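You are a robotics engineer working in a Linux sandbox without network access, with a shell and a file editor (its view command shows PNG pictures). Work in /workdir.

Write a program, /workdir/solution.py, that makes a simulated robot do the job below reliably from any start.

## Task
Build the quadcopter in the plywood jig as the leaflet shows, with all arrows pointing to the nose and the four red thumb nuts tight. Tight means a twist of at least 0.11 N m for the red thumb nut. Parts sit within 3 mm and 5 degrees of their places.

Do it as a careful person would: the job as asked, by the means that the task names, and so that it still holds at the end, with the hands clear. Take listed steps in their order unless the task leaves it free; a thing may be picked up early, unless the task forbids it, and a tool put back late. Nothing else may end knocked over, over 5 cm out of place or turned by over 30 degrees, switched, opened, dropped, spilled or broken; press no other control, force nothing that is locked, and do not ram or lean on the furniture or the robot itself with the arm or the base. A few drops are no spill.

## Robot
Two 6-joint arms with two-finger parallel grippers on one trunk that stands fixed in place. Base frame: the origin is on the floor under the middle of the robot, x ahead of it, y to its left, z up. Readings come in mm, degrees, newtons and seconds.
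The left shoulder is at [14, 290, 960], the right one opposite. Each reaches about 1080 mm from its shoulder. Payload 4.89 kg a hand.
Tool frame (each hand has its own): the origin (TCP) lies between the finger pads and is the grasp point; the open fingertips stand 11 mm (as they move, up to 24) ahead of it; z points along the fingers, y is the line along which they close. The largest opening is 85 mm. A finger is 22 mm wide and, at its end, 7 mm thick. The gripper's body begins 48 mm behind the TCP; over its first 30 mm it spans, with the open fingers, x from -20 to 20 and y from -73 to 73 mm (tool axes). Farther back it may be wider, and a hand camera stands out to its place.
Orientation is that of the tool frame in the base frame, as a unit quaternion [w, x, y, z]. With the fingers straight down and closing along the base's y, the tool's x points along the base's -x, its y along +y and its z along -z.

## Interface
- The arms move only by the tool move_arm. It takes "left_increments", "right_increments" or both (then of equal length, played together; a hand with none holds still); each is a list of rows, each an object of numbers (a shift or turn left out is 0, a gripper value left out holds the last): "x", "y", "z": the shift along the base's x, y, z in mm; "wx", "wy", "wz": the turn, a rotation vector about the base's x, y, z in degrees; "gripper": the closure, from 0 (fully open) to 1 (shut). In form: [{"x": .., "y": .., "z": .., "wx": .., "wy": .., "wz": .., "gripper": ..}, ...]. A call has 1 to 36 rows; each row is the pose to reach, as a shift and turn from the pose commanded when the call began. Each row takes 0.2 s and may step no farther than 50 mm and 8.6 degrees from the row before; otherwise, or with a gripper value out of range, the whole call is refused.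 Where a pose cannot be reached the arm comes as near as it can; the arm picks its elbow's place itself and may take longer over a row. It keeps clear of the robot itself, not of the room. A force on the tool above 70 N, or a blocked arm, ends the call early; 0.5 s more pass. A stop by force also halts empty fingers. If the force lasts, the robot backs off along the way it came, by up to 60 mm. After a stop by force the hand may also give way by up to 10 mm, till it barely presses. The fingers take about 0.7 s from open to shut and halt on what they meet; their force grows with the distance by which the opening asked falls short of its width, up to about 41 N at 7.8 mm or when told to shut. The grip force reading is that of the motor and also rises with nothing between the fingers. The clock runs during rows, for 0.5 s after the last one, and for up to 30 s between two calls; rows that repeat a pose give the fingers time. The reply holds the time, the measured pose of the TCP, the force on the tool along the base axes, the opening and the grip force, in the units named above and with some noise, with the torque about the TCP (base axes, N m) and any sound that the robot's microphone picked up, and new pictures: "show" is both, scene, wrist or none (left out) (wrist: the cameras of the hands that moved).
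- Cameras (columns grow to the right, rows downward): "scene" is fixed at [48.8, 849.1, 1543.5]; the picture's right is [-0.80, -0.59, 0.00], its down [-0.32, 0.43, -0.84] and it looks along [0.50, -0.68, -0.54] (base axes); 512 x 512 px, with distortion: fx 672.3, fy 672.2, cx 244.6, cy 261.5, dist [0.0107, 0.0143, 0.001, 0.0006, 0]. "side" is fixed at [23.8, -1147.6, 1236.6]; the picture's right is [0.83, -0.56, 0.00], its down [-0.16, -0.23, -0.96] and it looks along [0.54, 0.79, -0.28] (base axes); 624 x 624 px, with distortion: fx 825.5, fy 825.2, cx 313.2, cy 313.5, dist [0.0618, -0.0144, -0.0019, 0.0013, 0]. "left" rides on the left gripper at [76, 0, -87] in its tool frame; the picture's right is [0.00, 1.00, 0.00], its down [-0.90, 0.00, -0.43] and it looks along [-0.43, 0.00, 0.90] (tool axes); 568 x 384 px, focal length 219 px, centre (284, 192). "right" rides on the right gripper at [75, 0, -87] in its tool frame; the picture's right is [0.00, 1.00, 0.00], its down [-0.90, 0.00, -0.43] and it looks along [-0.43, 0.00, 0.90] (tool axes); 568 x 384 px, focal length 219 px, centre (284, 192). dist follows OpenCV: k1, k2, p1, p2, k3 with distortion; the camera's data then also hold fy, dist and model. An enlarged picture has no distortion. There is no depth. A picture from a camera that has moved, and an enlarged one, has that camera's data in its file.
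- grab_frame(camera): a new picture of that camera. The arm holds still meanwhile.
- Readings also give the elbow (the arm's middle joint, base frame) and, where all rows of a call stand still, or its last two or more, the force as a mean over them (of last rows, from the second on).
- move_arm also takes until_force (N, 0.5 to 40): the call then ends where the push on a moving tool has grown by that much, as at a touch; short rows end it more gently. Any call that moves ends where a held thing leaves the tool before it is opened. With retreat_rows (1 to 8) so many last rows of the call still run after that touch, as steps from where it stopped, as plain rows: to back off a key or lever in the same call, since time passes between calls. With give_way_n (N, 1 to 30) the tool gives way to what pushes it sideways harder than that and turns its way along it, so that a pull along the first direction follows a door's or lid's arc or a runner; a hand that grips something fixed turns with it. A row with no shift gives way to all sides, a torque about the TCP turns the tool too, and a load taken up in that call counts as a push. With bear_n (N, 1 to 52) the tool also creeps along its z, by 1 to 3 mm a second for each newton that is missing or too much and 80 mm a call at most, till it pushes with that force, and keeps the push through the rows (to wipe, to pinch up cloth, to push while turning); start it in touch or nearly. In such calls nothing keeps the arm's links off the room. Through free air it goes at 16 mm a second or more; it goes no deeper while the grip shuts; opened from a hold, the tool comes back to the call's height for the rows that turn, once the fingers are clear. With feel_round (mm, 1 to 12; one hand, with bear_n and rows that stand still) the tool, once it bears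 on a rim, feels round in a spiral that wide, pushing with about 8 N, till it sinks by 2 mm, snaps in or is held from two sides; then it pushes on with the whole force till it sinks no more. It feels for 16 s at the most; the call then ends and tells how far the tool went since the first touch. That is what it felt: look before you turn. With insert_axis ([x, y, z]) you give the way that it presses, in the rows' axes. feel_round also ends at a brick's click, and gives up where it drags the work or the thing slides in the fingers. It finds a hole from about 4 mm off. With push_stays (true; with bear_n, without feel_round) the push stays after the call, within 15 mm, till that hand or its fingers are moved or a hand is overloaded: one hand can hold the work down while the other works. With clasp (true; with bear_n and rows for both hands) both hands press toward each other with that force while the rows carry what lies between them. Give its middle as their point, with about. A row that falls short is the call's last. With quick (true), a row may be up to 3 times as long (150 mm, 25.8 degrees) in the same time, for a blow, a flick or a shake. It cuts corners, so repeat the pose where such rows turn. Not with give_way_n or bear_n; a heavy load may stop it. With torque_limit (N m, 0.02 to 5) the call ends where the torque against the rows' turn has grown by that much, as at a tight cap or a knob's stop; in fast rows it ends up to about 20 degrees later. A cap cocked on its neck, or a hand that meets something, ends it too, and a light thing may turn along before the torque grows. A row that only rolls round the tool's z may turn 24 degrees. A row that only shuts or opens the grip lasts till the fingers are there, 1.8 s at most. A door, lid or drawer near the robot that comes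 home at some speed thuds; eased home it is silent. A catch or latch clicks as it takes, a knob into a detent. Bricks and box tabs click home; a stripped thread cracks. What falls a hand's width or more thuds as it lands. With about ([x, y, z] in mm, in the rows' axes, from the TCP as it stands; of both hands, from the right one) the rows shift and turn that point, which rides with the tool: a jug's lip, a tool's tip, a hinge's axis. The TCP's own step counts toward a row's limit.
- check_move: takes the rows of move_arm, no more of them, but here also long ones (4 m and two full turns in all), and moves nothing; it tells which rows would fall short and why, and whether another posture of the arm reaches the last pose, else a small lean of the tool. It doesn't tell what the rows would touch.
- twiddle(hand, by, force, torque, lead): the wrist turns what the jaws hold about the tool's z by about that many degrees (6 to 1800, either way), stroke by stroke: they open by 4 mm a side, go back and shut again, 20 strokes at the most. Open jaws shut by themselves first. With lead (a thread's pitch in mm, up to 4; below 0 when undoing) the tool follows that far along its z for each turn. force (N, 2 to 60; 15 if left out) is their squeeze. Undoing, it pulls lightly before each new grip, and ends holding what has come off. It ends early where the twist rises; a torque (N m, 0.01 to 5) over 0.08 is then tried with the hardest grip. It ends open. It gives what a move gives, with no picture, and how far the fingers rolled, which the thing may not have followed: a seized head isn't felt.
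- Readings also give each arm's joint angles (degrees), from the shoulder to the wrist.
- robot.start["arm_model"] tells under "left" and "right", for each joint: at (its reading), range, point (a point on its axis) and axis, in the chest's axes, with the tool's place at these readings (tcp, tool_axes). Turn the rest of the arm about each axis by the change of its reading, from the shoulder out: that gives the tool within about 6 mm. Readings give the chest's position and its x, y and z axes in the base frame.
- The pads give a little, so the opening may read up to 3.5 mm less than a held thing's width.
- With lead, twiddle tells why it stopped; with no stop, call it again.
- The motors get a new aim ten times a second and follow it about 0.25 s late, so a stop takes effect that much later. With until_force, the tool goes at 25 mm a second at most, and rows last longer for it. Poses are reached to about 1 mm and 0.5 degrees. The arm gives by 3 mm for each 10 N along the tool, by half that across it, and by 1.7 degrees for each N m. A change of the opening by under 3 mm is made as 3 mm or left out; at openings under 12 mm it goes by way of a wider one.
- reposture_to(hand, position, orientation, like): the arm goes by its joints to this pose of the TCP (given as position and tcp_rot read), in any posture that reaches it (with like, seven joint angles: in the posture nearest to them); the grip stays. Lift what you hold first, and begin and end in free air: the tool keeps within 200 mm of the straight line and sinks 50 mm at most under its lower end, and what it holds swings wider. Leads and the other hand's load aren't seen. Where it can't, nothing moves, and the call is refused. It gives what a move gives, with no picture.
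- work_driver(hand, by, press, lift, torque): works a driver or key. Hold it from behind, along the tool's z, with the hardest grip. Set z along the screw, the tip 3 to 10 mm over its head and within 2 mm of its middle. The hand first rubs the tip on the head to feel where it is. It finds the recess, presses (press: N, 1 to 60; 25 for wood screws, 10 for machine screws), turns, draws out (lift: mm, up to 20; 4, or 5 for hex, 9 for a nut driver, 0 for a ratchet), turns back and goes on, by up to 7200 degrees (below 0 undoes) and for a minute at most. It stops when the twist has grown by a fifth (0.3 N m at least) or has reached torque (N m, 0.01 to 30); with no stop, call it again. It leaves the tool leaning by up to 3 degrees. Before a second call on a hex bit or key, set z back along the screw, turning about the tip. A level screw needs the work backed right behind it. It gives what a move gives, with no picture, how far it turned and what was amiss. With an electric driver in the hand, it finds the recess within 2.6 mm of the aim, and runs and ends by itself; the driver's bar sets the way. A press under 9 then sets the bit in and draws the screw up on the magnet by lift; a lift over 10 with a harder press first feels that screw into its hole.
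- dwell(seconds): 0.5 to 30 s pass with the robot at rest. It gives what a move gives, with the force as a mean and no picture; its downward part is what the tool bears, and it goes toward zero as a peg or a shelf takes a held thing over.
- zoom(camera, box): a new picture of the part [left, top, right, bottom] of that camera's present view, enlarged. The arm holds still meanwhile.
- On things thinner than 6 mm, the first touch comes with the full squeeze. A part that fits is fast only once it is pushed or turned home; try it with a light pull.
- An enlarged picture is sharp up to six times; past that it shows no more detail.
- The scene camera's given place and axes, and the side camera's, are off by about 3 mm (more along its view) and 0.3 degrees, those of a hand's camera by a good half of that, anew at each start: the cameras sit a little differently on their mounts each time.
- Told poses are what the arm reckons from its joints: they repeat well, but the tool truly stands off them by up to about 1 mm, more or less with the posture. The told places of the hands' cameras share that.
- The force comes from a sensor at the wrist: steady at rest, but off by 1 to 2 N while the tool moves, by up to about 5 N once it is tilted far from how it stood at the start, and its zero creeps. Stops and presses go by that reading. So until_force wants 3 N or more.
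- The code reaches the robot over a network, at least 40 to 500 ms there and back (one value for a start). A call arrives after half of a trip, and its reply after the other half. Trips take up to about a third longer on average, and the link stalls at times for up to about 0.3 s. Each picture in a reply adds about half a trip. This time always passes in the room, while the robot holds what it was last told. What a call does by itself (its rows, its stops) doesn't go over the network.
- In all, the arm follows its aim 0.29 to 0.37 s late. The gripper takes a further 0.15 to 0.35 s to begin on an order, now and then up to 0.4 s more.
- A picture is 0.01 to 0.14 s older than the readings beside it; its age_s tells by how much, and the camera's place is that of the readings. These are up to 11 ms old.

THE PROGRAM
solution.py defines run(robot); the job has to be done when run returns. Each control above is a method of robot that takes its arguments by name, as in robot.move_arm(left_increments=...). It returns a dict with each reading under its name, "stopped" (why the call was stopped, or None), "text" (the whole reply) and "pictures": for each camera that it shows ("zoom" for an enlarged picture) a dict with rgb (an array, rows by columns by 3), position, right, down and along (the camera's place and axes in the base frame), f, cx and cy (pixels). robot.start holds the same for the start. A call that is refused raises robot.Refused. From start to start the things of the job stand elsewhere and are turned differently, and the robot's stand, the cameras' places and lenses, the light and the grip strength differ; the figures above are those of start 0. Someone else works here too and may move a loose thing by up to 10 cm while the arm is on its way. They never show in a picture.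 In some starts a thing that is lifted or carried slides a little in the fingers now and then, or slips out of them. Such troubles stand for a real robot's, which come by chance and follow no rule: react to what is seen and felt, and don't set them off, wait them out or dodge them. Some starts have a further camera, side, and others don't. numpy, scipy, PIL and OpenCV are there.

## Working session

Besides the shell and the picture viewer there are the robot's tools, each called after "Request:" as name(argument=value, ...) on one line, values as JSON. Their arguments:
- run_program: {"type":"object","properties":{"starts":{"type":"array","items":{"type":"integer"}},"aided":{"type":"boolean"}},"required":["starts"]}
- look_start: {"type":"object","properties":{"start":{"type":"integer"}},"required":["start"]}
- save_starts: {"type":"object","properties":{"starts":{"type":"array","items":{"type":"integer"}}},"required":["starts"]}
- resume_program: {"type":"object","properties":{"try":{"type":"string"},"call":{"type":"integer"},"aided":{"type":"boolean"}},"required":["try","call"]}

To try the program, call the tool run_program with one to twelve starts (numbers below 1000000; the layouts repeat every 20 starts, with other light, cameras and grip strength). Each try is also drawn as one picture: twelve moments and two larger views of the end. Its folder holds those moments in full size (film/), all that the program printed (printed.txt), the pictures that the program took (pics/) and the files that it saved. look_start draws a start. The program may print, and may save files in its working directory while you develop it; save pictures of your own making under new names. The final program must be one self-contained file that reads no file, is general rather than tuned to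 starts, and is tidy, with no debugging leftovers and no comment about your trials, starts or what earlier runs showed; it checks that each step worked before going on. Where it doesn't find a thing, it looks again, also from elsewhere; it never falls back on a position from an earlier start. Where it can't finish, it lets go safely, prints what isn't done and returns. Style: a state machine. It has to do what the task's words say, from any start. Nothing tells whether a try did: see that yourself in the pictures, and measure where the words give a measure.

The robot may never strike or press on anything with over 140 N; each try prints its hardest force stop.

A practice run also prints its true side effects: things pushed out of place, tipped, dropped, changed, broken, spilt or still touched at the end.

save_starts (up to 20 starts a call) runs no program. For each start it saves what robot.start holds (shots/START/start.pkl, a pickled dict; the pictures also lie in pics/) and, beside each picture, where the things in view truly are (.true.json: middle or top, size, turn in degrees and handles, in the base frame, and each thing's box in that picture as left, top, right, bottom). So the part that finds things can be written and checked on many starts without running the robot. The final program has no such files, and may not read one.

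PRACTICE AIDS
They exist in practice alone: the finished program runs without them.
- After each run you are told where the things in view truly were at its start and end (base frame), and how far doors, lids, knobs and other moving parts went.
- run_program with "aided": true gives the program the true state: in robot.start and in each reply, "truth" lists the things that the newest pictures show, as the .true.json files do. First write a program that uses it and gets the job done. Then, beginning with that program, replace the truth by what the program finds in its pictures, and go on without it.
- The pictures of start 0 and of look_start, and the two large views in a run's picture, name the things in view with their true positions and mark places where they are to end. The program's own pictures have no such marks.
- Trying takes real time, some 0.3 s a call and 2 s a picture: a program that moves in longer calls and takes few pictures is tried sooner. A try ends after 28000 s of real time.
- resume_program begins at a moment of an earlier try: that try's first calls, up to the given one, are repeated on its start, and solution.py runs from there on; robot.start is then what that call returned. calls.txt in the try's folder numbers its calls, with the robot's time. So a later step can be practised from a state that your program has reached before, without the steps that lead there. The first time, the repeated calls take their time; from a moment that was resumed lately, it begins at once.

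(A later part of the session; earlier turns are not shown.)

View /workdir/v/e1.png

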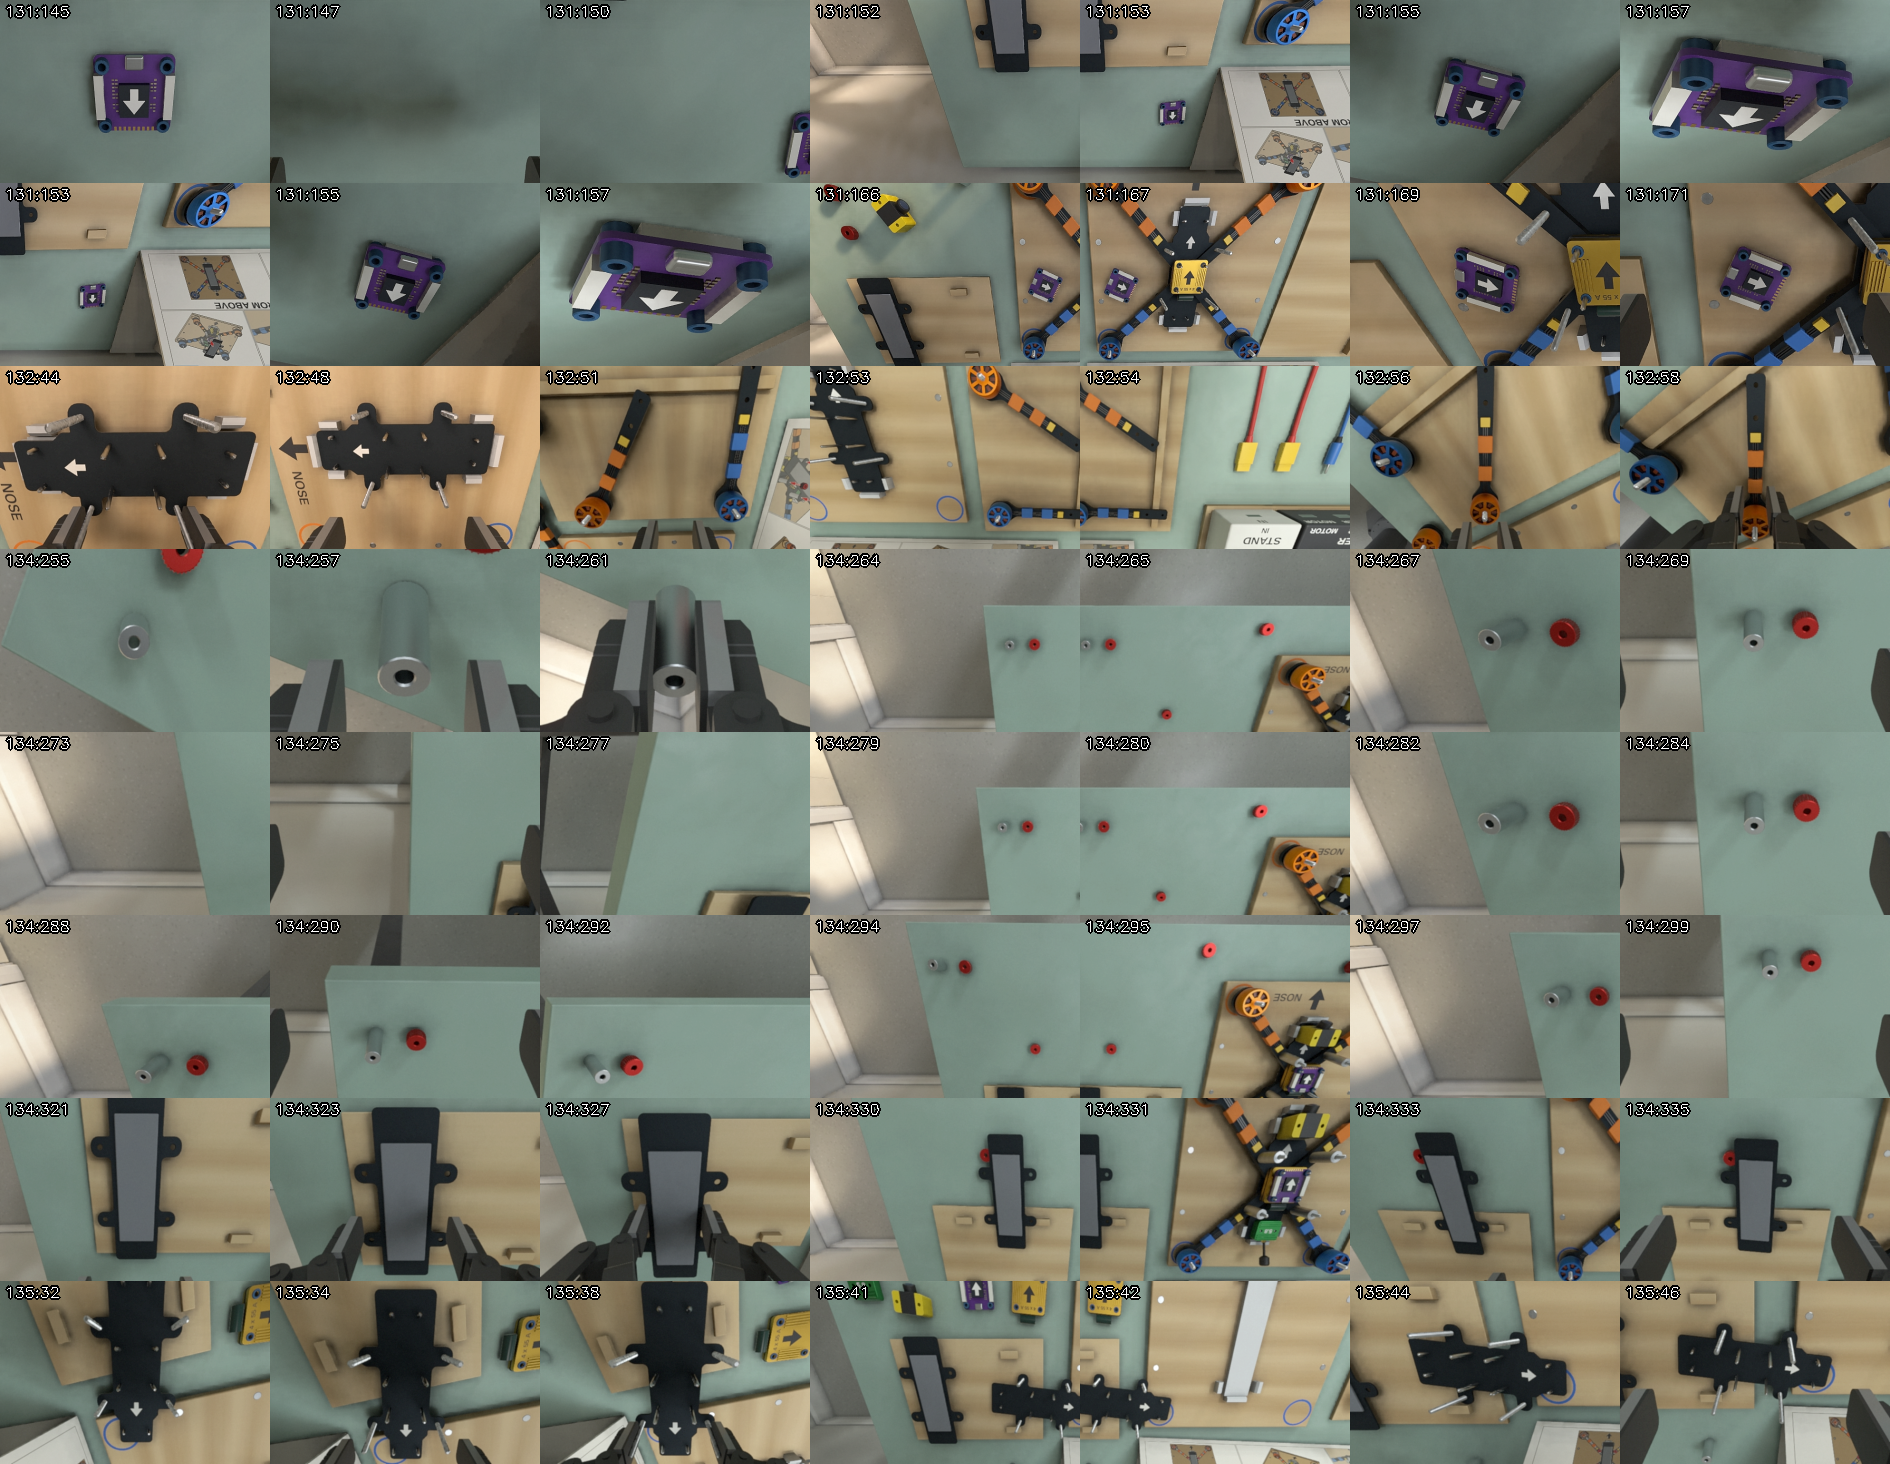

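View /workdir/v/e2.png

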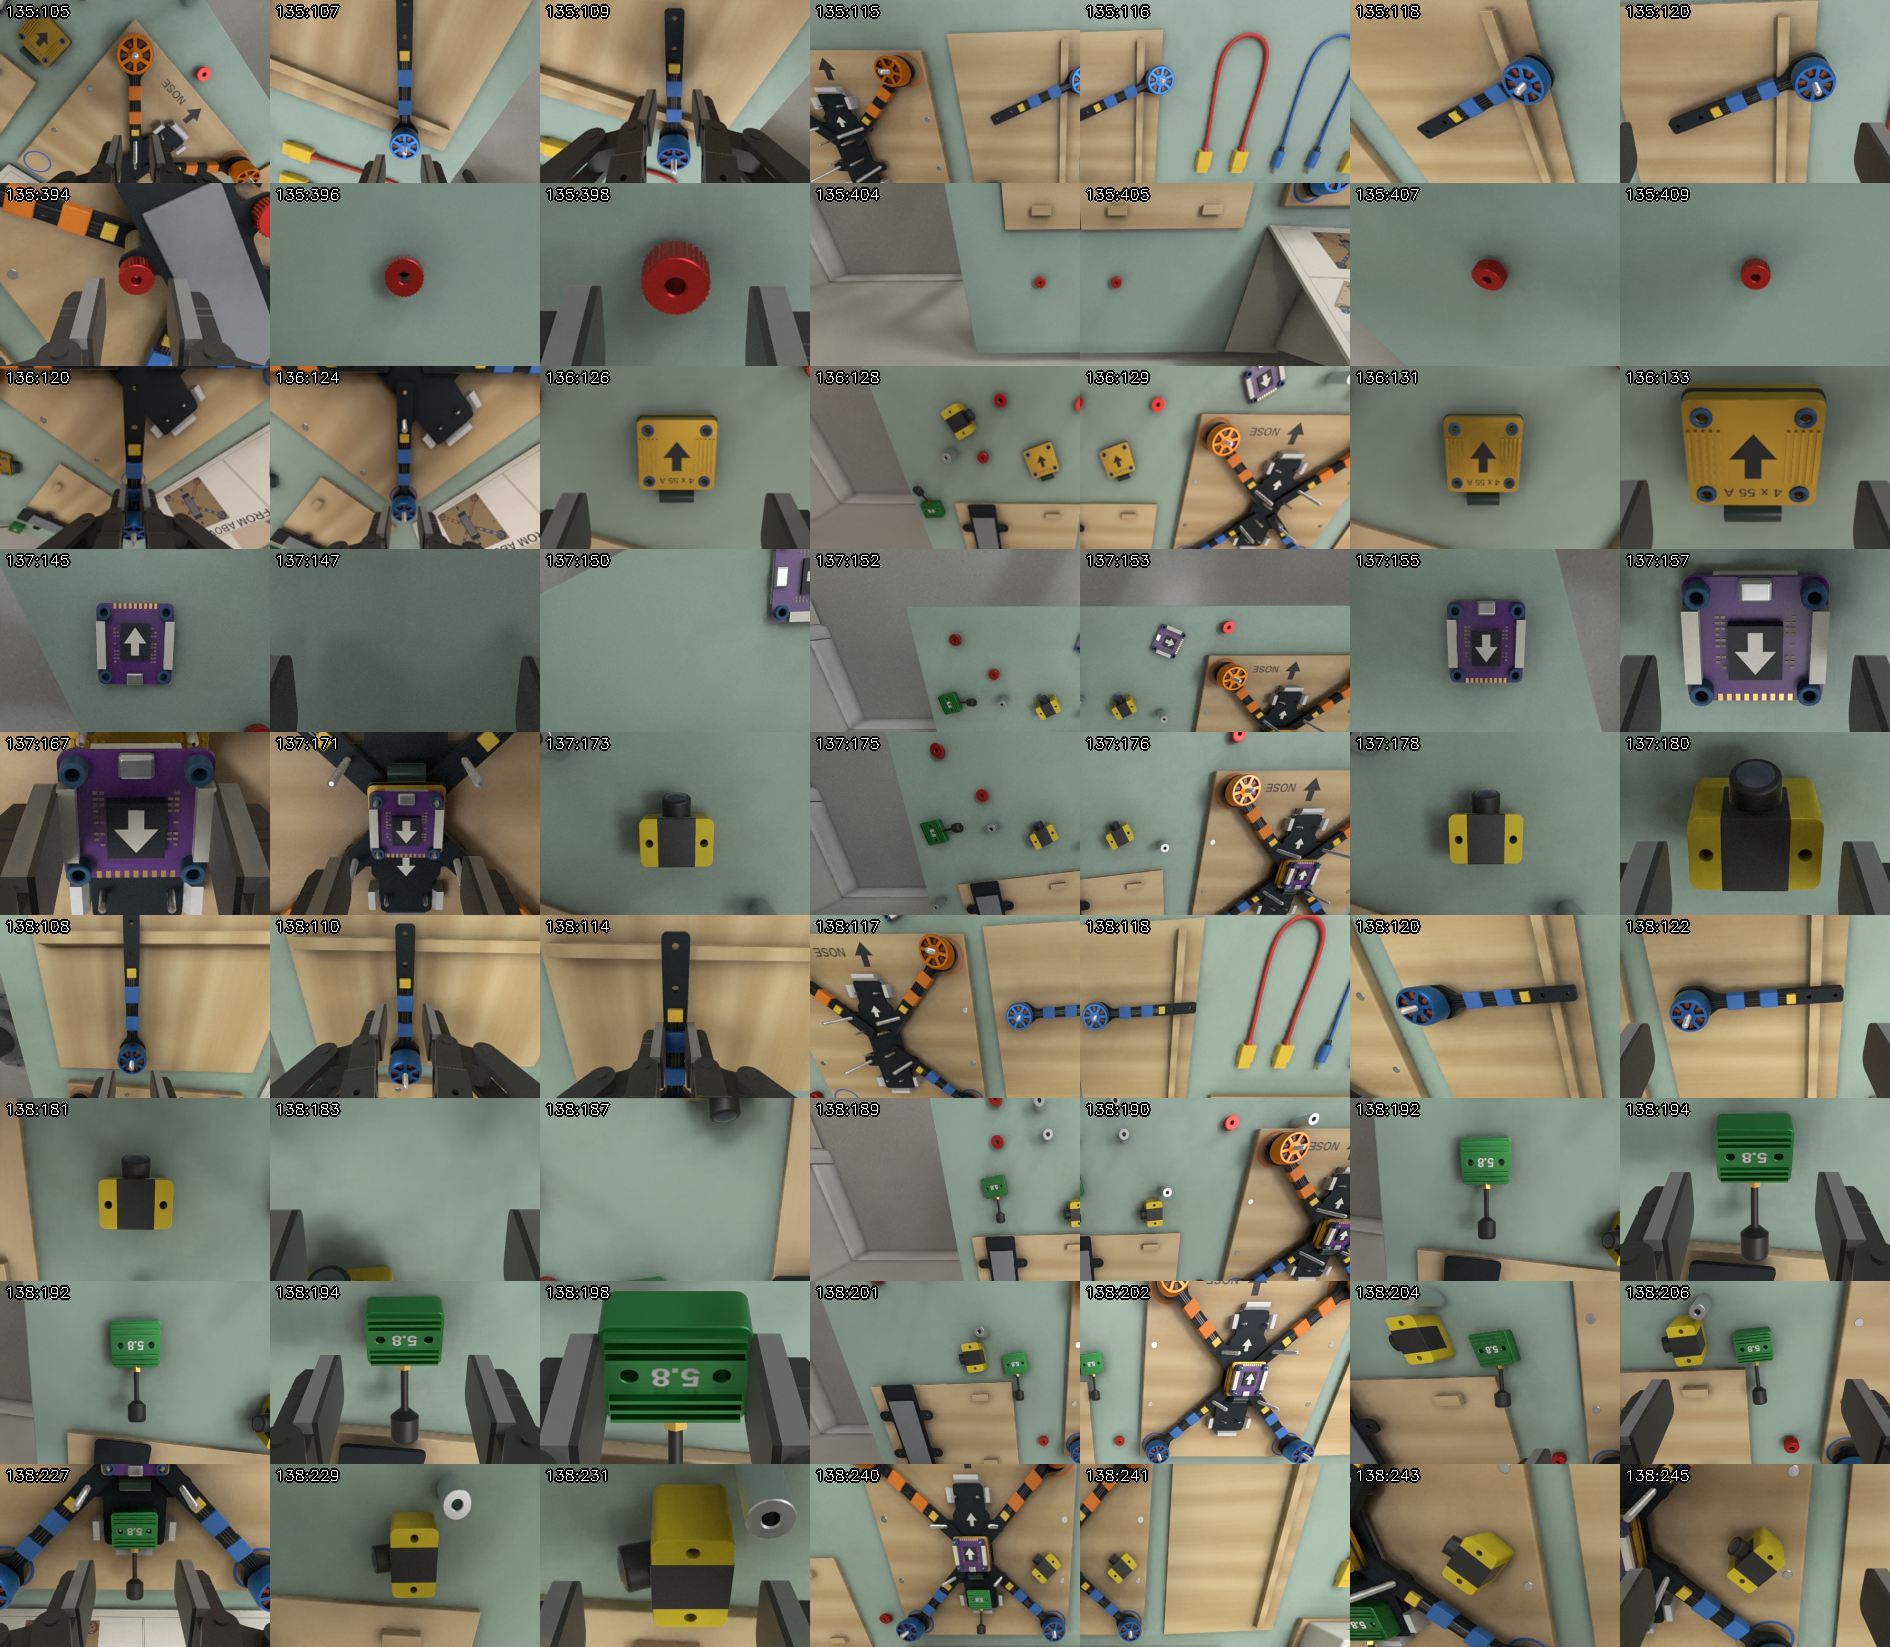

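```bash
cd /workdir && sed -n 445,484p solution.py && sed -n 1296,1594p solution.py
```

```text
LEAFLET_SHEET = block(-305, 3, -215, 215, -1, 1)
# In the jig's frame: the bench, the wall behind it and the test rig to the left.
FURNITURE = [block(-350, 205, -700, 455, -60, -BOARD_THICKNESS), block(-600, -345, -700, 700, -60, 600),
             block(-345, -100, -700, -385, -60, 110)]

# ---------------------------------------------------------------- the leaflet's steps


class Seat:
    """Where a part belongs, in the stud plate's frame, and how far above that it meets what guides it."""

    def __init__(self, kind, x, y, z, guide_top, yaw=0.0):
        self.kind, self.pose, self.rise = kind, level_pose(x, y, z, yaw), guide_top - z


BEAM_TOP = PLATE_THICKNESS + BEAM_THICKNESS
DECK_LEVEL = BEAM_TOP + SPACER_HEIGHT
STEPS = [
    [Seat("stud plate", 0, 0, 0, 6.0)],
    [Seat("orange arm" if x > 0 else "blue arm", 0, 0, PLATE_THICKNESS, STUD_TOP, np.degrees(np.arctan2(y, x)))
     for x, y in STUDS],
    [Seat("speed controller", 0, 0, BEAM_TOP, POST_TOP)],
    [Seat("flight controller", 0, 0, BEAM_TOP + ESC_HEIGHT, POST_TOP)],
    [Seat("video transmitter", TRANSMITTER_X, 0, PLATE_THICKNESS, PIN_TOP),
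     Seat("camera pod", POD_X, 0, PLATE_THICKNESS, PIN_TOP)],
    [Seat("spacer", x, y, BEAM_TOP, STUD_TOP) for x, y in STUDS],
    [Seat("battery deck", 0, 0, DECK_LEVEL, STUD_TOP)],
    [Seat("thumb nut", x, y, DECK_LEVEL + DECK_THICKNESS, STUD_TOP) for x, y in STUDS]]
SEATS = [seat for step in STEPS for seat in step]
COUNTS = Counter(seat.kind for seat in SEATS)


# ---------------------------------------------------------------- pictures

CAMERA = shift(75.0, 0.0, -87.2) @ turn(y=-25.46) @ turn(z=90)
PICTURE_SIZE = np.array([568, 384])
FOCAL = 219.4

Fit = namedtuple("Fit", "pose support count")


# With no seat, the part is only put down elsewhere.
Move = namedtuple("Move", "part seat plan")


class Part:
    def __init__(self, kind, pose, score=1.0):
        self.kind, self.pose, self.score = kind, pose, score
        self.model, self.solid = MODELS[kind], part_solid(kind)
        self.fallen = self.tight = False

    @property
    def toppled(self):
        return lean(self.pose) > TOPPLED

    @property
    def heart(self):
        return apply(self.pose, self.model.lumps[0].corners.mean(0))

    @property
    def middle(self):
        return apply(self.pose, (self.solid.low + self.solid.high) / 2)

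    @property
    def corners(self):
        return apply(self.pose, self.solid.corners)

    @property
    def body(self):
        return self.pose, self.model.blocks

    def obstacle(self):
        return Obstacle(self.pose, self.solid)

    def is_near(self, other):
        return other.obstacle().gap(self.pose, self.solid) < AMPLE_GAP or norm(other.middle - self.middle) < 70

    def clashes(self, other):
        """Whether this sighting is likely to be a piece of another part, or the same part again."""
        if {self.kind, other.kind} == {"stud plate", "battery deck"} or self.kind == other.kind:
            return norm((self.middle - other.middle)[:2]) < min(1.8 * self.solid.high[1], 20)
        flattened = other.solid.blocks + [[0, 0, -50], [0, 0, 50]]
        return self.model.round and distances(apply(inverse(other.pose), [self.middle]), flattened)[0] < 2


class Bench:
    """The jig, what is fitted in it and what lies around it."""

    def __init__(self, jig):
        self.jig = jig
        self.plate = jig @ shift(z=RAIL_TOP)
        self.leaflet = self.leaflet_at(-155)
        self.trays = np.zeros((0, 3))
        self.loose, self.fitted = [], []

    # ------------------------------------------------------------ places

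    @property
    def level(self):
        return self.jig[2, 3] - BOARD_THICKNESS

    def local(self, points):
        return apply(inverse(self.jig), points)

    def ground(self, point):
        """The height of the board, a tray or the bench under a point."""
        if np.abs(self.local(point)[:2]).max() < 126:
            return self.jig[2, 3]
        on_tray = np.count_nonzero(np.linalg.norm((self.trays - point)[:, :2], axis=1) < 12) > 20
        return self.level + TRAY_THICKNESS * on_tray

    def on_bench(self, points):
        """Whether points lie over the part of the bench that the leaflet leaves free."""
        local, sheet = self.local(points)[..., :2], apply(inverse(self.leaflet), points)
        return ((local > BENCH_LOW) & (local < BENCH_HIGH)).all(-1) & ((sheet[..., 2] > 0) | (sheet[..., 1] > 212))

    def leaflet_at(self, x):
        return self.jig @ shift(x, -64, -BOARD_THICKNESS) @ turn(y=60)

    def seated(self, seats):
        """The parts as they lie in these seats."""
        return [Part(seat.kind, self.plate @ seat.pose) for seat in seats]

    def fitted_bodies(self):
        return [part.body for part in self.seated(self.fitted)]

    def obstacles(self, *but):
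        fixed = [Obstacle(self.jig, FURNITURE_SOLID), Obstacle(self.jig, JIG_SOLID),
                 Obstacle(self.leaflet, LEAFLET_SOLID), Obstacle(np.eye(4), points=self.trays)]
        return fixed + [part.obstacle() for part in self.seated(self.fitted) + self.loose if part not in but]

    # ------------------------------------------------------------ progress

    def empty_seats(self):
        return [seat for seat in SEATS if seat not in self.fitted]

    def next_seats(self):
        """The seats that the first unfinished step has left."""
        empty = self.empty_seats()
        return [seat for seat in empty if any(seat in step and empty[0] in step for step in STEPS)]

    def missing(self):
        """How many of each kind are neither fitted nor known to lie about."""
        return COUNTS - Counter(thing.kind for thing in self.fitted + self.loose)

    # ------------------------------------------------------------ measuring

    def relocate(self, measured, expected):
        """Correct the jig and the plate by what one of them was found to be off."""
        correction = measured @ inverse(expected)
        self.jig, self.plate = correction @ self.jig, correction @ self.plate

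    def measure_work(self, sights):
        """Measure the assembly, or else the empty jig, in (view, bodies that hide it) sights."""
        parts = self.seated(self.fitted)
        pieces = [(moved(part.model.edges, seat.pose), [other.body for other in parts if other is not part])
                  for seat, part in zip(self.fitted, parts)] or [(moved(JIG.edges, inverse(self.plate) @ self.jig), [])]
        pieces = [(view, edges, bodies + more) for view, more in sights for edges, bodies in pieces]
        fit = fit_pieces(pieces, self.plate, (2, 2, 1.5, 0.05, 0.05, 0.5), (2.5, 1.5, 1, 0.6, 0.4))
        if fit.support < 0.5:
            wider = fit_pieces(pieces, self.plate, (8, 8, 1.5, 0.05, 0.05, 3), (12, 8, 6, 4, 2.5, 1.5, 1, 0.6, 0.4))
            fit = max(fit, wider, key=lambda fit: fit.support)
        if fit.support > 0.35:
            self.relocate(fit.pose, self.plate)

    def measure_surroundings(self, views):
        """Measure the jig, the leaflet and the trays in views from high above."""
        self.relocate(fit_edges(JIG.edges, self.jig, views, (3, 3, 3, 0.02, 0.02, 1), (3, 2, 1, 0.6)).pose, self.jig)
        fits = [fit_edges(LEAFLET.edges, self.leaflet_at(x), views, (15, 15, 0.1, 0.01, 0.01, 3), (16, 10, 6, 3, 2, 1),
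                          axes=self.jig[:3, :3]) for x in (-155, -172)]
        leaflet = max(fits, key=lambda fit: fit.support)
        if leaflet.support > 0.4:
            self.leaflet = leaflet.pose
        reach = apply(self.jig, [(x, y, 0) for x, y in itertools.product(*zip(BENCH_LOW, BENCH_HIGH))])
        xs, ys = (np.arange(low, high, 4.0) for low, high in zip(reach.min(0)[:2], reach.max(0)[:2]))
        wood = plan_view(map(Colours, views), "wood", xs, ys, self.level + TRAY_THICKNESS) > 0.6
        rows, columns = np.nonzero(cv2.morphologyEx(wood.astype(np.uint8), cv2.MORPH_OPEN, np.ones((3, 3))))
        points = np.c_[xs[rows], ys[columns], np.full(len(rows), self.level + TRAY_THICKNESS)]
        self.trays = points[self.on_bench(points) & (np.abs(self.local(points)[:, :2]).max(1) > 136)]

    def sight(self, kinds, views):
        """The upright parts of these kinds that seem to show in views from one place."""
        colours, eye, found = [Colours(view) for view in views], views[0].eye, []
        frame = list(itertools.product(*zip((0, 0), PICTURE_SIZE)))
        seen = np.concatenate([view.on_level(frame, self.level)[:, :2] for view in views])
        for kind in kinds:
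            most = COUNTS[kind] + (4 if kind == "spacer" else 1)
            height = self.level + LONG_PARTS.get(kind, 0)
            for score, pose in search(MODELS[kind], colours, seen.min(0), seen.max(0), height, most):
                if score > 0.6:
                    rise = 0 if kind in LONG_PARTS else self.ground(place(pose)) - self.level
                    match = refine(kind, shift(*(eye - place(pose)) * rise / (eye[2] - pose[2, 3])) @ pose, colours)
                    found.append(Part(kind, match.pose, match.score))
        return found

    def take_stock(self, sightings, views):
        """Keep the best of the known parts and new sightings.  One that the views don't confirm counts for little."""
        for part in self.loose:
            if any(view.sees(part.corners).all() for view in views):
                part.score = min(part.score, 0.4)
        candidates, self.loose = self.loose + sightings, []
        for part in sorted(candidates, key=lambda part: -part.score - 0.3 * (not part.model.round)):
            if (self.missing()[part.kind] and part.score > 0.35 and self.on_bench(part.middle)
                    and not any(part.clashes(other) for other in self.loose + self.seated(self.fitted))):
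                self.loose.append(part)

    def strays(self, kind, views, point, radius, most):
        """What may be an unaccounted part of a kind, in any attitude, around a point."""
        known = self.seated(self.fitted) + self.loose
        lumps = [(self.jig, JIG.lumps)] + [(part.pose, part.model.lumps) for part in known]
        evidence = [Evidence(kind, Colours(view, [(self.leaflet, [LEAFLET_SHEET])]), lumps) for view in views]
        matches = [find_attitude(kind, evidence, heart, self.level)
                   for heart in likely_places(kind, evidence, point, radius, self.level, self.on_bench, most)]
        strays = [Part(kind, pose, score) for score, pose in sorted(matches, key=lambda match: -match.score)
                  if score > 0.25]
        return [stray for stray in strays
                if all(norm(stray.heart - part.heart) > 9 for part in known if part.kind == kind)]

    def identify(self, stray, views):
        """The part that close views from several sides show near a stray, or None."""
        parts = [part for part in self.strays(stray.kind, views, stray.heart, 50, 3)
                 if sum(view.contains(view.project(part.heart), margin=10) for view in views) >= min(2, len(views))]
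        if not parts:
            return None
        part, bodies = parts[0], self.fitted_bodies()
        if part.kind == "thumb nut":
            fit = nut_on_end(part.heart, views, bodies)
            if fit.support > 0.65 and fit.count > 100:
                part.pose = fit.pose
        if not part.toppled:
            fit = polish(part.kind, part.pose, views, bodies)
            if fit.support > 0.5:
                part.pose, part.score = fit.pose, max(part.score, fit.support)
        points = apply(part.pose, np.concatenate([lump.corners for lump in part.model.lumps]))
        lowest = points[np.argmin(points[:, 2])]
        if abs(lowest[2] - self.ground(lowest)) < 2.5:
            part.pose = shift(z=self.ground(lowest) - lowest[2]) @ part.pose
        return part if part.score > 0.33 else None

    # ------------------------------------------------------------ planning

    def next_move(self, prejudice):
        """The Move that fits a part of the present step, or else one that makes that possible, or None."""
        wanted = [part for part in self.loose if part.kind in (seat.kind for seat in self.next_seats())]
        fallen = [part for part in wanted if part.fallen]
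        return (fallen and self.move_one_of(fallen, prejudice)) or self.move_one_of(wanted, prejudice)

    def move_one_of(self, parts, prejudice):
        pairs = [(part, seat) for seat in self.next_seats() for part in parts if part.kind == seat.kind]
        transfers = functools.cache(lambda part: Transfers(part.kind, part.pose, self.obstacles(part), prejudice))
        moves = [Move(part, seat, self.plan_fitting(part, transfers(part), seat)) for part, seat in pairs
                 if not part.toppled]
        moves = [move for move in moves if move.plan]
        if moves:
            choices = Counter(move.part for move in moves)
            return min(moves, key=lambda move: (choices[move.part], move.plan.cost))
        in_the_way = [other for part, seat in pairs for other in self.blockers(part, seat)]
        neighbours = [other for part in parts for other in self.loose if other is not part and part.is_near(other)]
        for part in dict.fromkeys(in_the_way + parts + neighbours):
            plan = self.plan_putting_down(part, transfers(part))
            if plan:
                return Move(part, None, plan)
        return None

    def blockers(self, part, seat):
        """The other loose parts that lie where a part is to go."""
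        return [other for other in self.loose
                if other is not part and other.obstacle().gap(self.plate @ seat.pose, part.solid) < 1.5]

    def plan_fitting(self, part, transfers, seat):
        if self.blockers(part, seat):
            return None
        if part.kind == "thumb nut":
            square = tuple(grasp for grasp in grasps(part.kind) if not grasp.tilt)
            return transfers.best(square, [self.plate @ seat.pose], TWIDDLE_ROLL)
        return transfers.best(grasps(part.kind), [self.plate @ seat.pose])

    def free_places(self, part, attitudes):
        """For each spot on the board or the bare bench with room for a part, its poses there."""
        taken = self.obstacles(part)[2:] + [other.obstacle() for other in self.seated(self.empty_seats())]
        middle = (part.solid.low + part.solid.high) / 2
        rests = [attitude @ shift(*-middle) for attitude in attitudes]
        rests = [shift(z=-apply(rest, part.solid.corners)[:, 2].min()) @ rest for rest in rests]
        yaws = [0] if part.model.round and attitudes is UPRIGHT else range(0, 360, 45)
        for x, y in SPOTS:
            poses = []
            for yaw, rest in itertools.product(yaws, rests):
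                pose = self.jig @ level_pose(x, y, 0, yaw) @ rest
                from_middle = np.abs(self.local(apply(pose, part.solid.edges))[:, :2]).max(1)
                on_board = from_middle.max() < 122
                pose = pose if on_board else shift(z=-BOARD_THICKNESS) @ pose
                if ((on_board or from_middle.min() > 134) and self.on_bench(apply(pose, 1.1 * part.solid.corners)).all()
                        and all(obstacle.gap(pose, part.solid) > 6 for obstacle in taken)):
                    poses.append(pose)
            if poses and norm((apply(poses[0], middle) - part.middle)[:2]) > 40:
                yield poses

    def plan_putting_down(self, part, transfers):
        """A plan to put a part down where it is in nobody's way, or None.

        It is to end upright where it can be taken to a seat.  A toppled one may get there by stages.
        """
        kind, obstacles = part.kind, transfers.obstacles
        seats = [seat for seat in self.empty_seats() if seat.kind == kind]

        def places(attitudes, most):
            return list(itertools.islice(self.free_places(part, attitudes), most))

        def to_a_seat(start):
            onward = Transfers(kind, start, obstacles)
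            return next(filter(None, (self.plan_fitting(part, onward, seat) for seat in seats)), None)

        def to_lie(attitudes):
            goals = [LETTING_GO @ pose for poses in places(attitudes, 3) for pose in poses]
            return lambda start: Transfers(kind, start, obstacles).best(pinches(kind), goals)

        upright = places(UPRIGHT, 14)
        plan = (self.plan_stopover(transfers, grasps(kind), upright, np.eye(4), to_a_seat)
                or self.plan_stopover(transfers, pinches(kind), upright, LETTING_GO, to_a_seat))
        for least, stage, following in ((TOPPLED, ON_ITS_SIDE, UPRIGHT), (180 - TOPPLED, UPSIDE_DOWN, ON_ITS_SIDE)):
            if not plan and lean(part.pose) > least:
                plan = self.plan_stopover(transfers, pinches(kind), places(stage, 6), LETTING_GO, to_lie(following))
        return plan

    @staticmethod
    def plan_stopover(transfers, choices, places, above, plan_onward):
        """The best of the first few plans to one of these places from which there is a plan onward, or None."""
        options = []
        for poses in places:
            for plan in filter(None, (transfers.best(choices, [above @ pose]) for pose in poses)):
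                plan = plan._replace(goal=inverse(above) @ plan.goal)
                onward = plan_onward(plan.goal)
                options += [(plan.cost + onward.cost, plan)] if onward else []
            if len(options) > 5:
                break
        return min(options, key=lambda option: option[0])[1] if options else None


# ---------------------------------------------------------------- one arm with its gripper and camera
```

```bash
cd /workdir && sed -n 1866,1972p solution.py; ls v | head -80; ls *.md notes* 2>/dev/null
```

```text
    def find_jig(self):
        for side, x, y in JIG_STATIONS:
            self.use(side)
            self.travel(overlook(side, (x, y, BOARD_LEVEL), 0, 350, 15), WIDE_OPEN)
            self.hand.calibrate()
            views = [self.hand.view(box) for box in SURVEY_BOXES]
            for match in search(JIG, list(map(Colours, views)), (x - 170, y - 300), (x + 200, y + 300), BOARD_LEVEL, 2):
                fit = fit_edges(JIG.edges, match.pose, views, (8, 8, 8, 0.05, 0.05, 4), (8, 5, 3, 2, 1, 0.6))
                if match.score > 0.55 and fit.support > 0.4 and fit.count > 100:
                    self.bench = Bench(fit.pose)
                    return self.survey
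        return self.give_up("the jig was not found")

    def scan(self, side, x, y, height=320):
        """Views of the bench around a place in the jig's frame."""
        jig = self.bench.jig
        self.use(side)
        self.travel(overlook(side, apply(jig, [x, y, -BOARD_THICKNESS]), heading(jig) + 180, height), WIDE_OPEN)
        self.hand.calibrate()
        return [self.hand.view(box) for box in SURVEY_BOXES]

    def survey(self):
        bench = self.bench
        scans = [self.scan(*station) for station in SURVEY_STATIONS]
        bench.measure_surroundings([view for views in scans for view in views])
        bench.take_stock([part for views in scans for part in bench.sight(MODELS, views)], [])
        return self.choose

    def look_for(self, kind, stations, height):
        """Take stock from one station after another.  Gives whether all parts of this kind are known well."""
        bench = self.bench
        for station in stations:
            views = self.scan(*station, height)
            bench.take_stock(bench.sight({seat.kind for seat in bench.empty_seats()}, views), views)
            if not bench.missing()[kind] and all(part.score > WELL_SEEN for part in bench.loose if part.kind == kind):
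                return True
        return False

    def station_over(self, part):
        x, y, _ = np.clip(self.bench.local(part.middle), [-230, -330, 0], [140, 370, 0])
        return self.hand.side, x, y

    def search_nearby(self):
        """The part is not where it was thought to be: it may have been moved."""
        if self.part.fallen or self.exhausted("nearby", 1):
            return self.search_fallen
        self.bench.loose.remove(self.part)
        return self.choose if self.look_for(self.part.kind, [self.station_over(self.part)], 320) else self.search_fallen

    def search_again(self):
        """No part of the present step is known, or none can be taken."""
        kind = self.bench.next_seats()[0].kind
        if self.exhausted("search", 4):
            return self.give_up(f"the {kind} " + ("was not found" if self.bench.missing()[kind] else "cannot be taken"))
        for part in self.bench.loose:
            part.score = min(part.score, 0.5) if part.kind == kind else part.score
        if self.tries["search"] == 3:
            self.part, self.seat = Part(kind, self.bench.jig), None
            return self.search_fallen
        stations, height = (OTHER_STATIONS, 250) if self.tries["search"] == 2 else (SURVEY_STATIONS, 320)
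        self.look_for(kind, sorted(stations, key=lambda station: station[0] != self.hand.side), height)
        return self.choose

    def search_fallen(self):
        """Look for the part in any attitude.  A faint sighting has to be just where it was, or the best one near by."""
        bench, lost, found = self.bench, self.part, []
        bench.loose = [part for part in bench.loose
                       if part.kind != lost.kind or part.score > WELL_SEEN and not part.clashes(lost)]
        for part in self.sightings(lost) if bench.missing()[lost.kind] else ():
            distance = norm(part.middle - lost.middle)
            if part.score > 0.5 or distance < 15:
                found = [part]
                break
            found += [part] if distance < 130 else []
        if not found:
            return self.choose
        self.part = max(found, key=lambda part: part.score)
        self.part.fallen, self.part.tight = True, lost.tight
        bench.loose.append(self.part)
        return self.judge if self.seat else self.choose

    def sightings(self, lost):
        """What may be a lost part, each seen from close by: where it was last, and then farther and farther off."""
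        bench, here = self.bench, self.station_over(lost)
        stations = [here, *SURVEY_STATIONS, *OTHER_STATIONS]
        for station in sorted(stations, key=lambda station: norm(np.subtract(station[1:], here[1:]))):
            strays = bench.strays(lost.kind, self.scan(*station), apply(bench.jig, [*station[1:], 0]), 200, 6)
            strays.sort(key=lambda stray: norm(stray.middle - lost.middle) / 500 - stray.score)
            yield from filter(None, (bench.identify(stray, self.views_around(stray)) for stray in strays[:2]))

    def views_around(self, part):
        """Close views of a part from up to three sides."""
        yaw, height = heading(self.bench.jig) + 180, 230 if part.kind in LONG_PARTS else 170
        obstacles, solid, routes = self.bench.obstacles(), hand_solid(0, WIDE_OPEN), {side: [] for side in SIDES}
        for side, aside in itertools.product(SIDES, ((0, 0.65, 0), (-0.4, 0, 0), (0, -0.65, 0))):
            tools = map(self.raised, overlooks(part.middle + height * apply(turn(z=yaw), aside), yaw, height))
            clear = (tool for tool in tools if strain(side, tool) < 3 and not crowding(tool, solid, obstacles))
            routes[side] += itertools.islice(clear, 1)
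        self.use(max(SIDES, key=lambda side: (len(routes[side]), side == self.hand.side)))
        views = []
        for tool in routes[self.hand.side]:
            self.travel(tool, WIDE_OPEN)
            views.append(self.hand.look(part.corners, margin=40))
        return views

    # ------------------------------------------------------------ picking up
a.png
b.png
c.png
d.png
e.png
e1.png
e2.png
f.png
f22.png
f24.png
f34.png
leaf.png
m0.png
m1.png
m2.png
s.png
scenes0.png
scenes1.png
t.png
```

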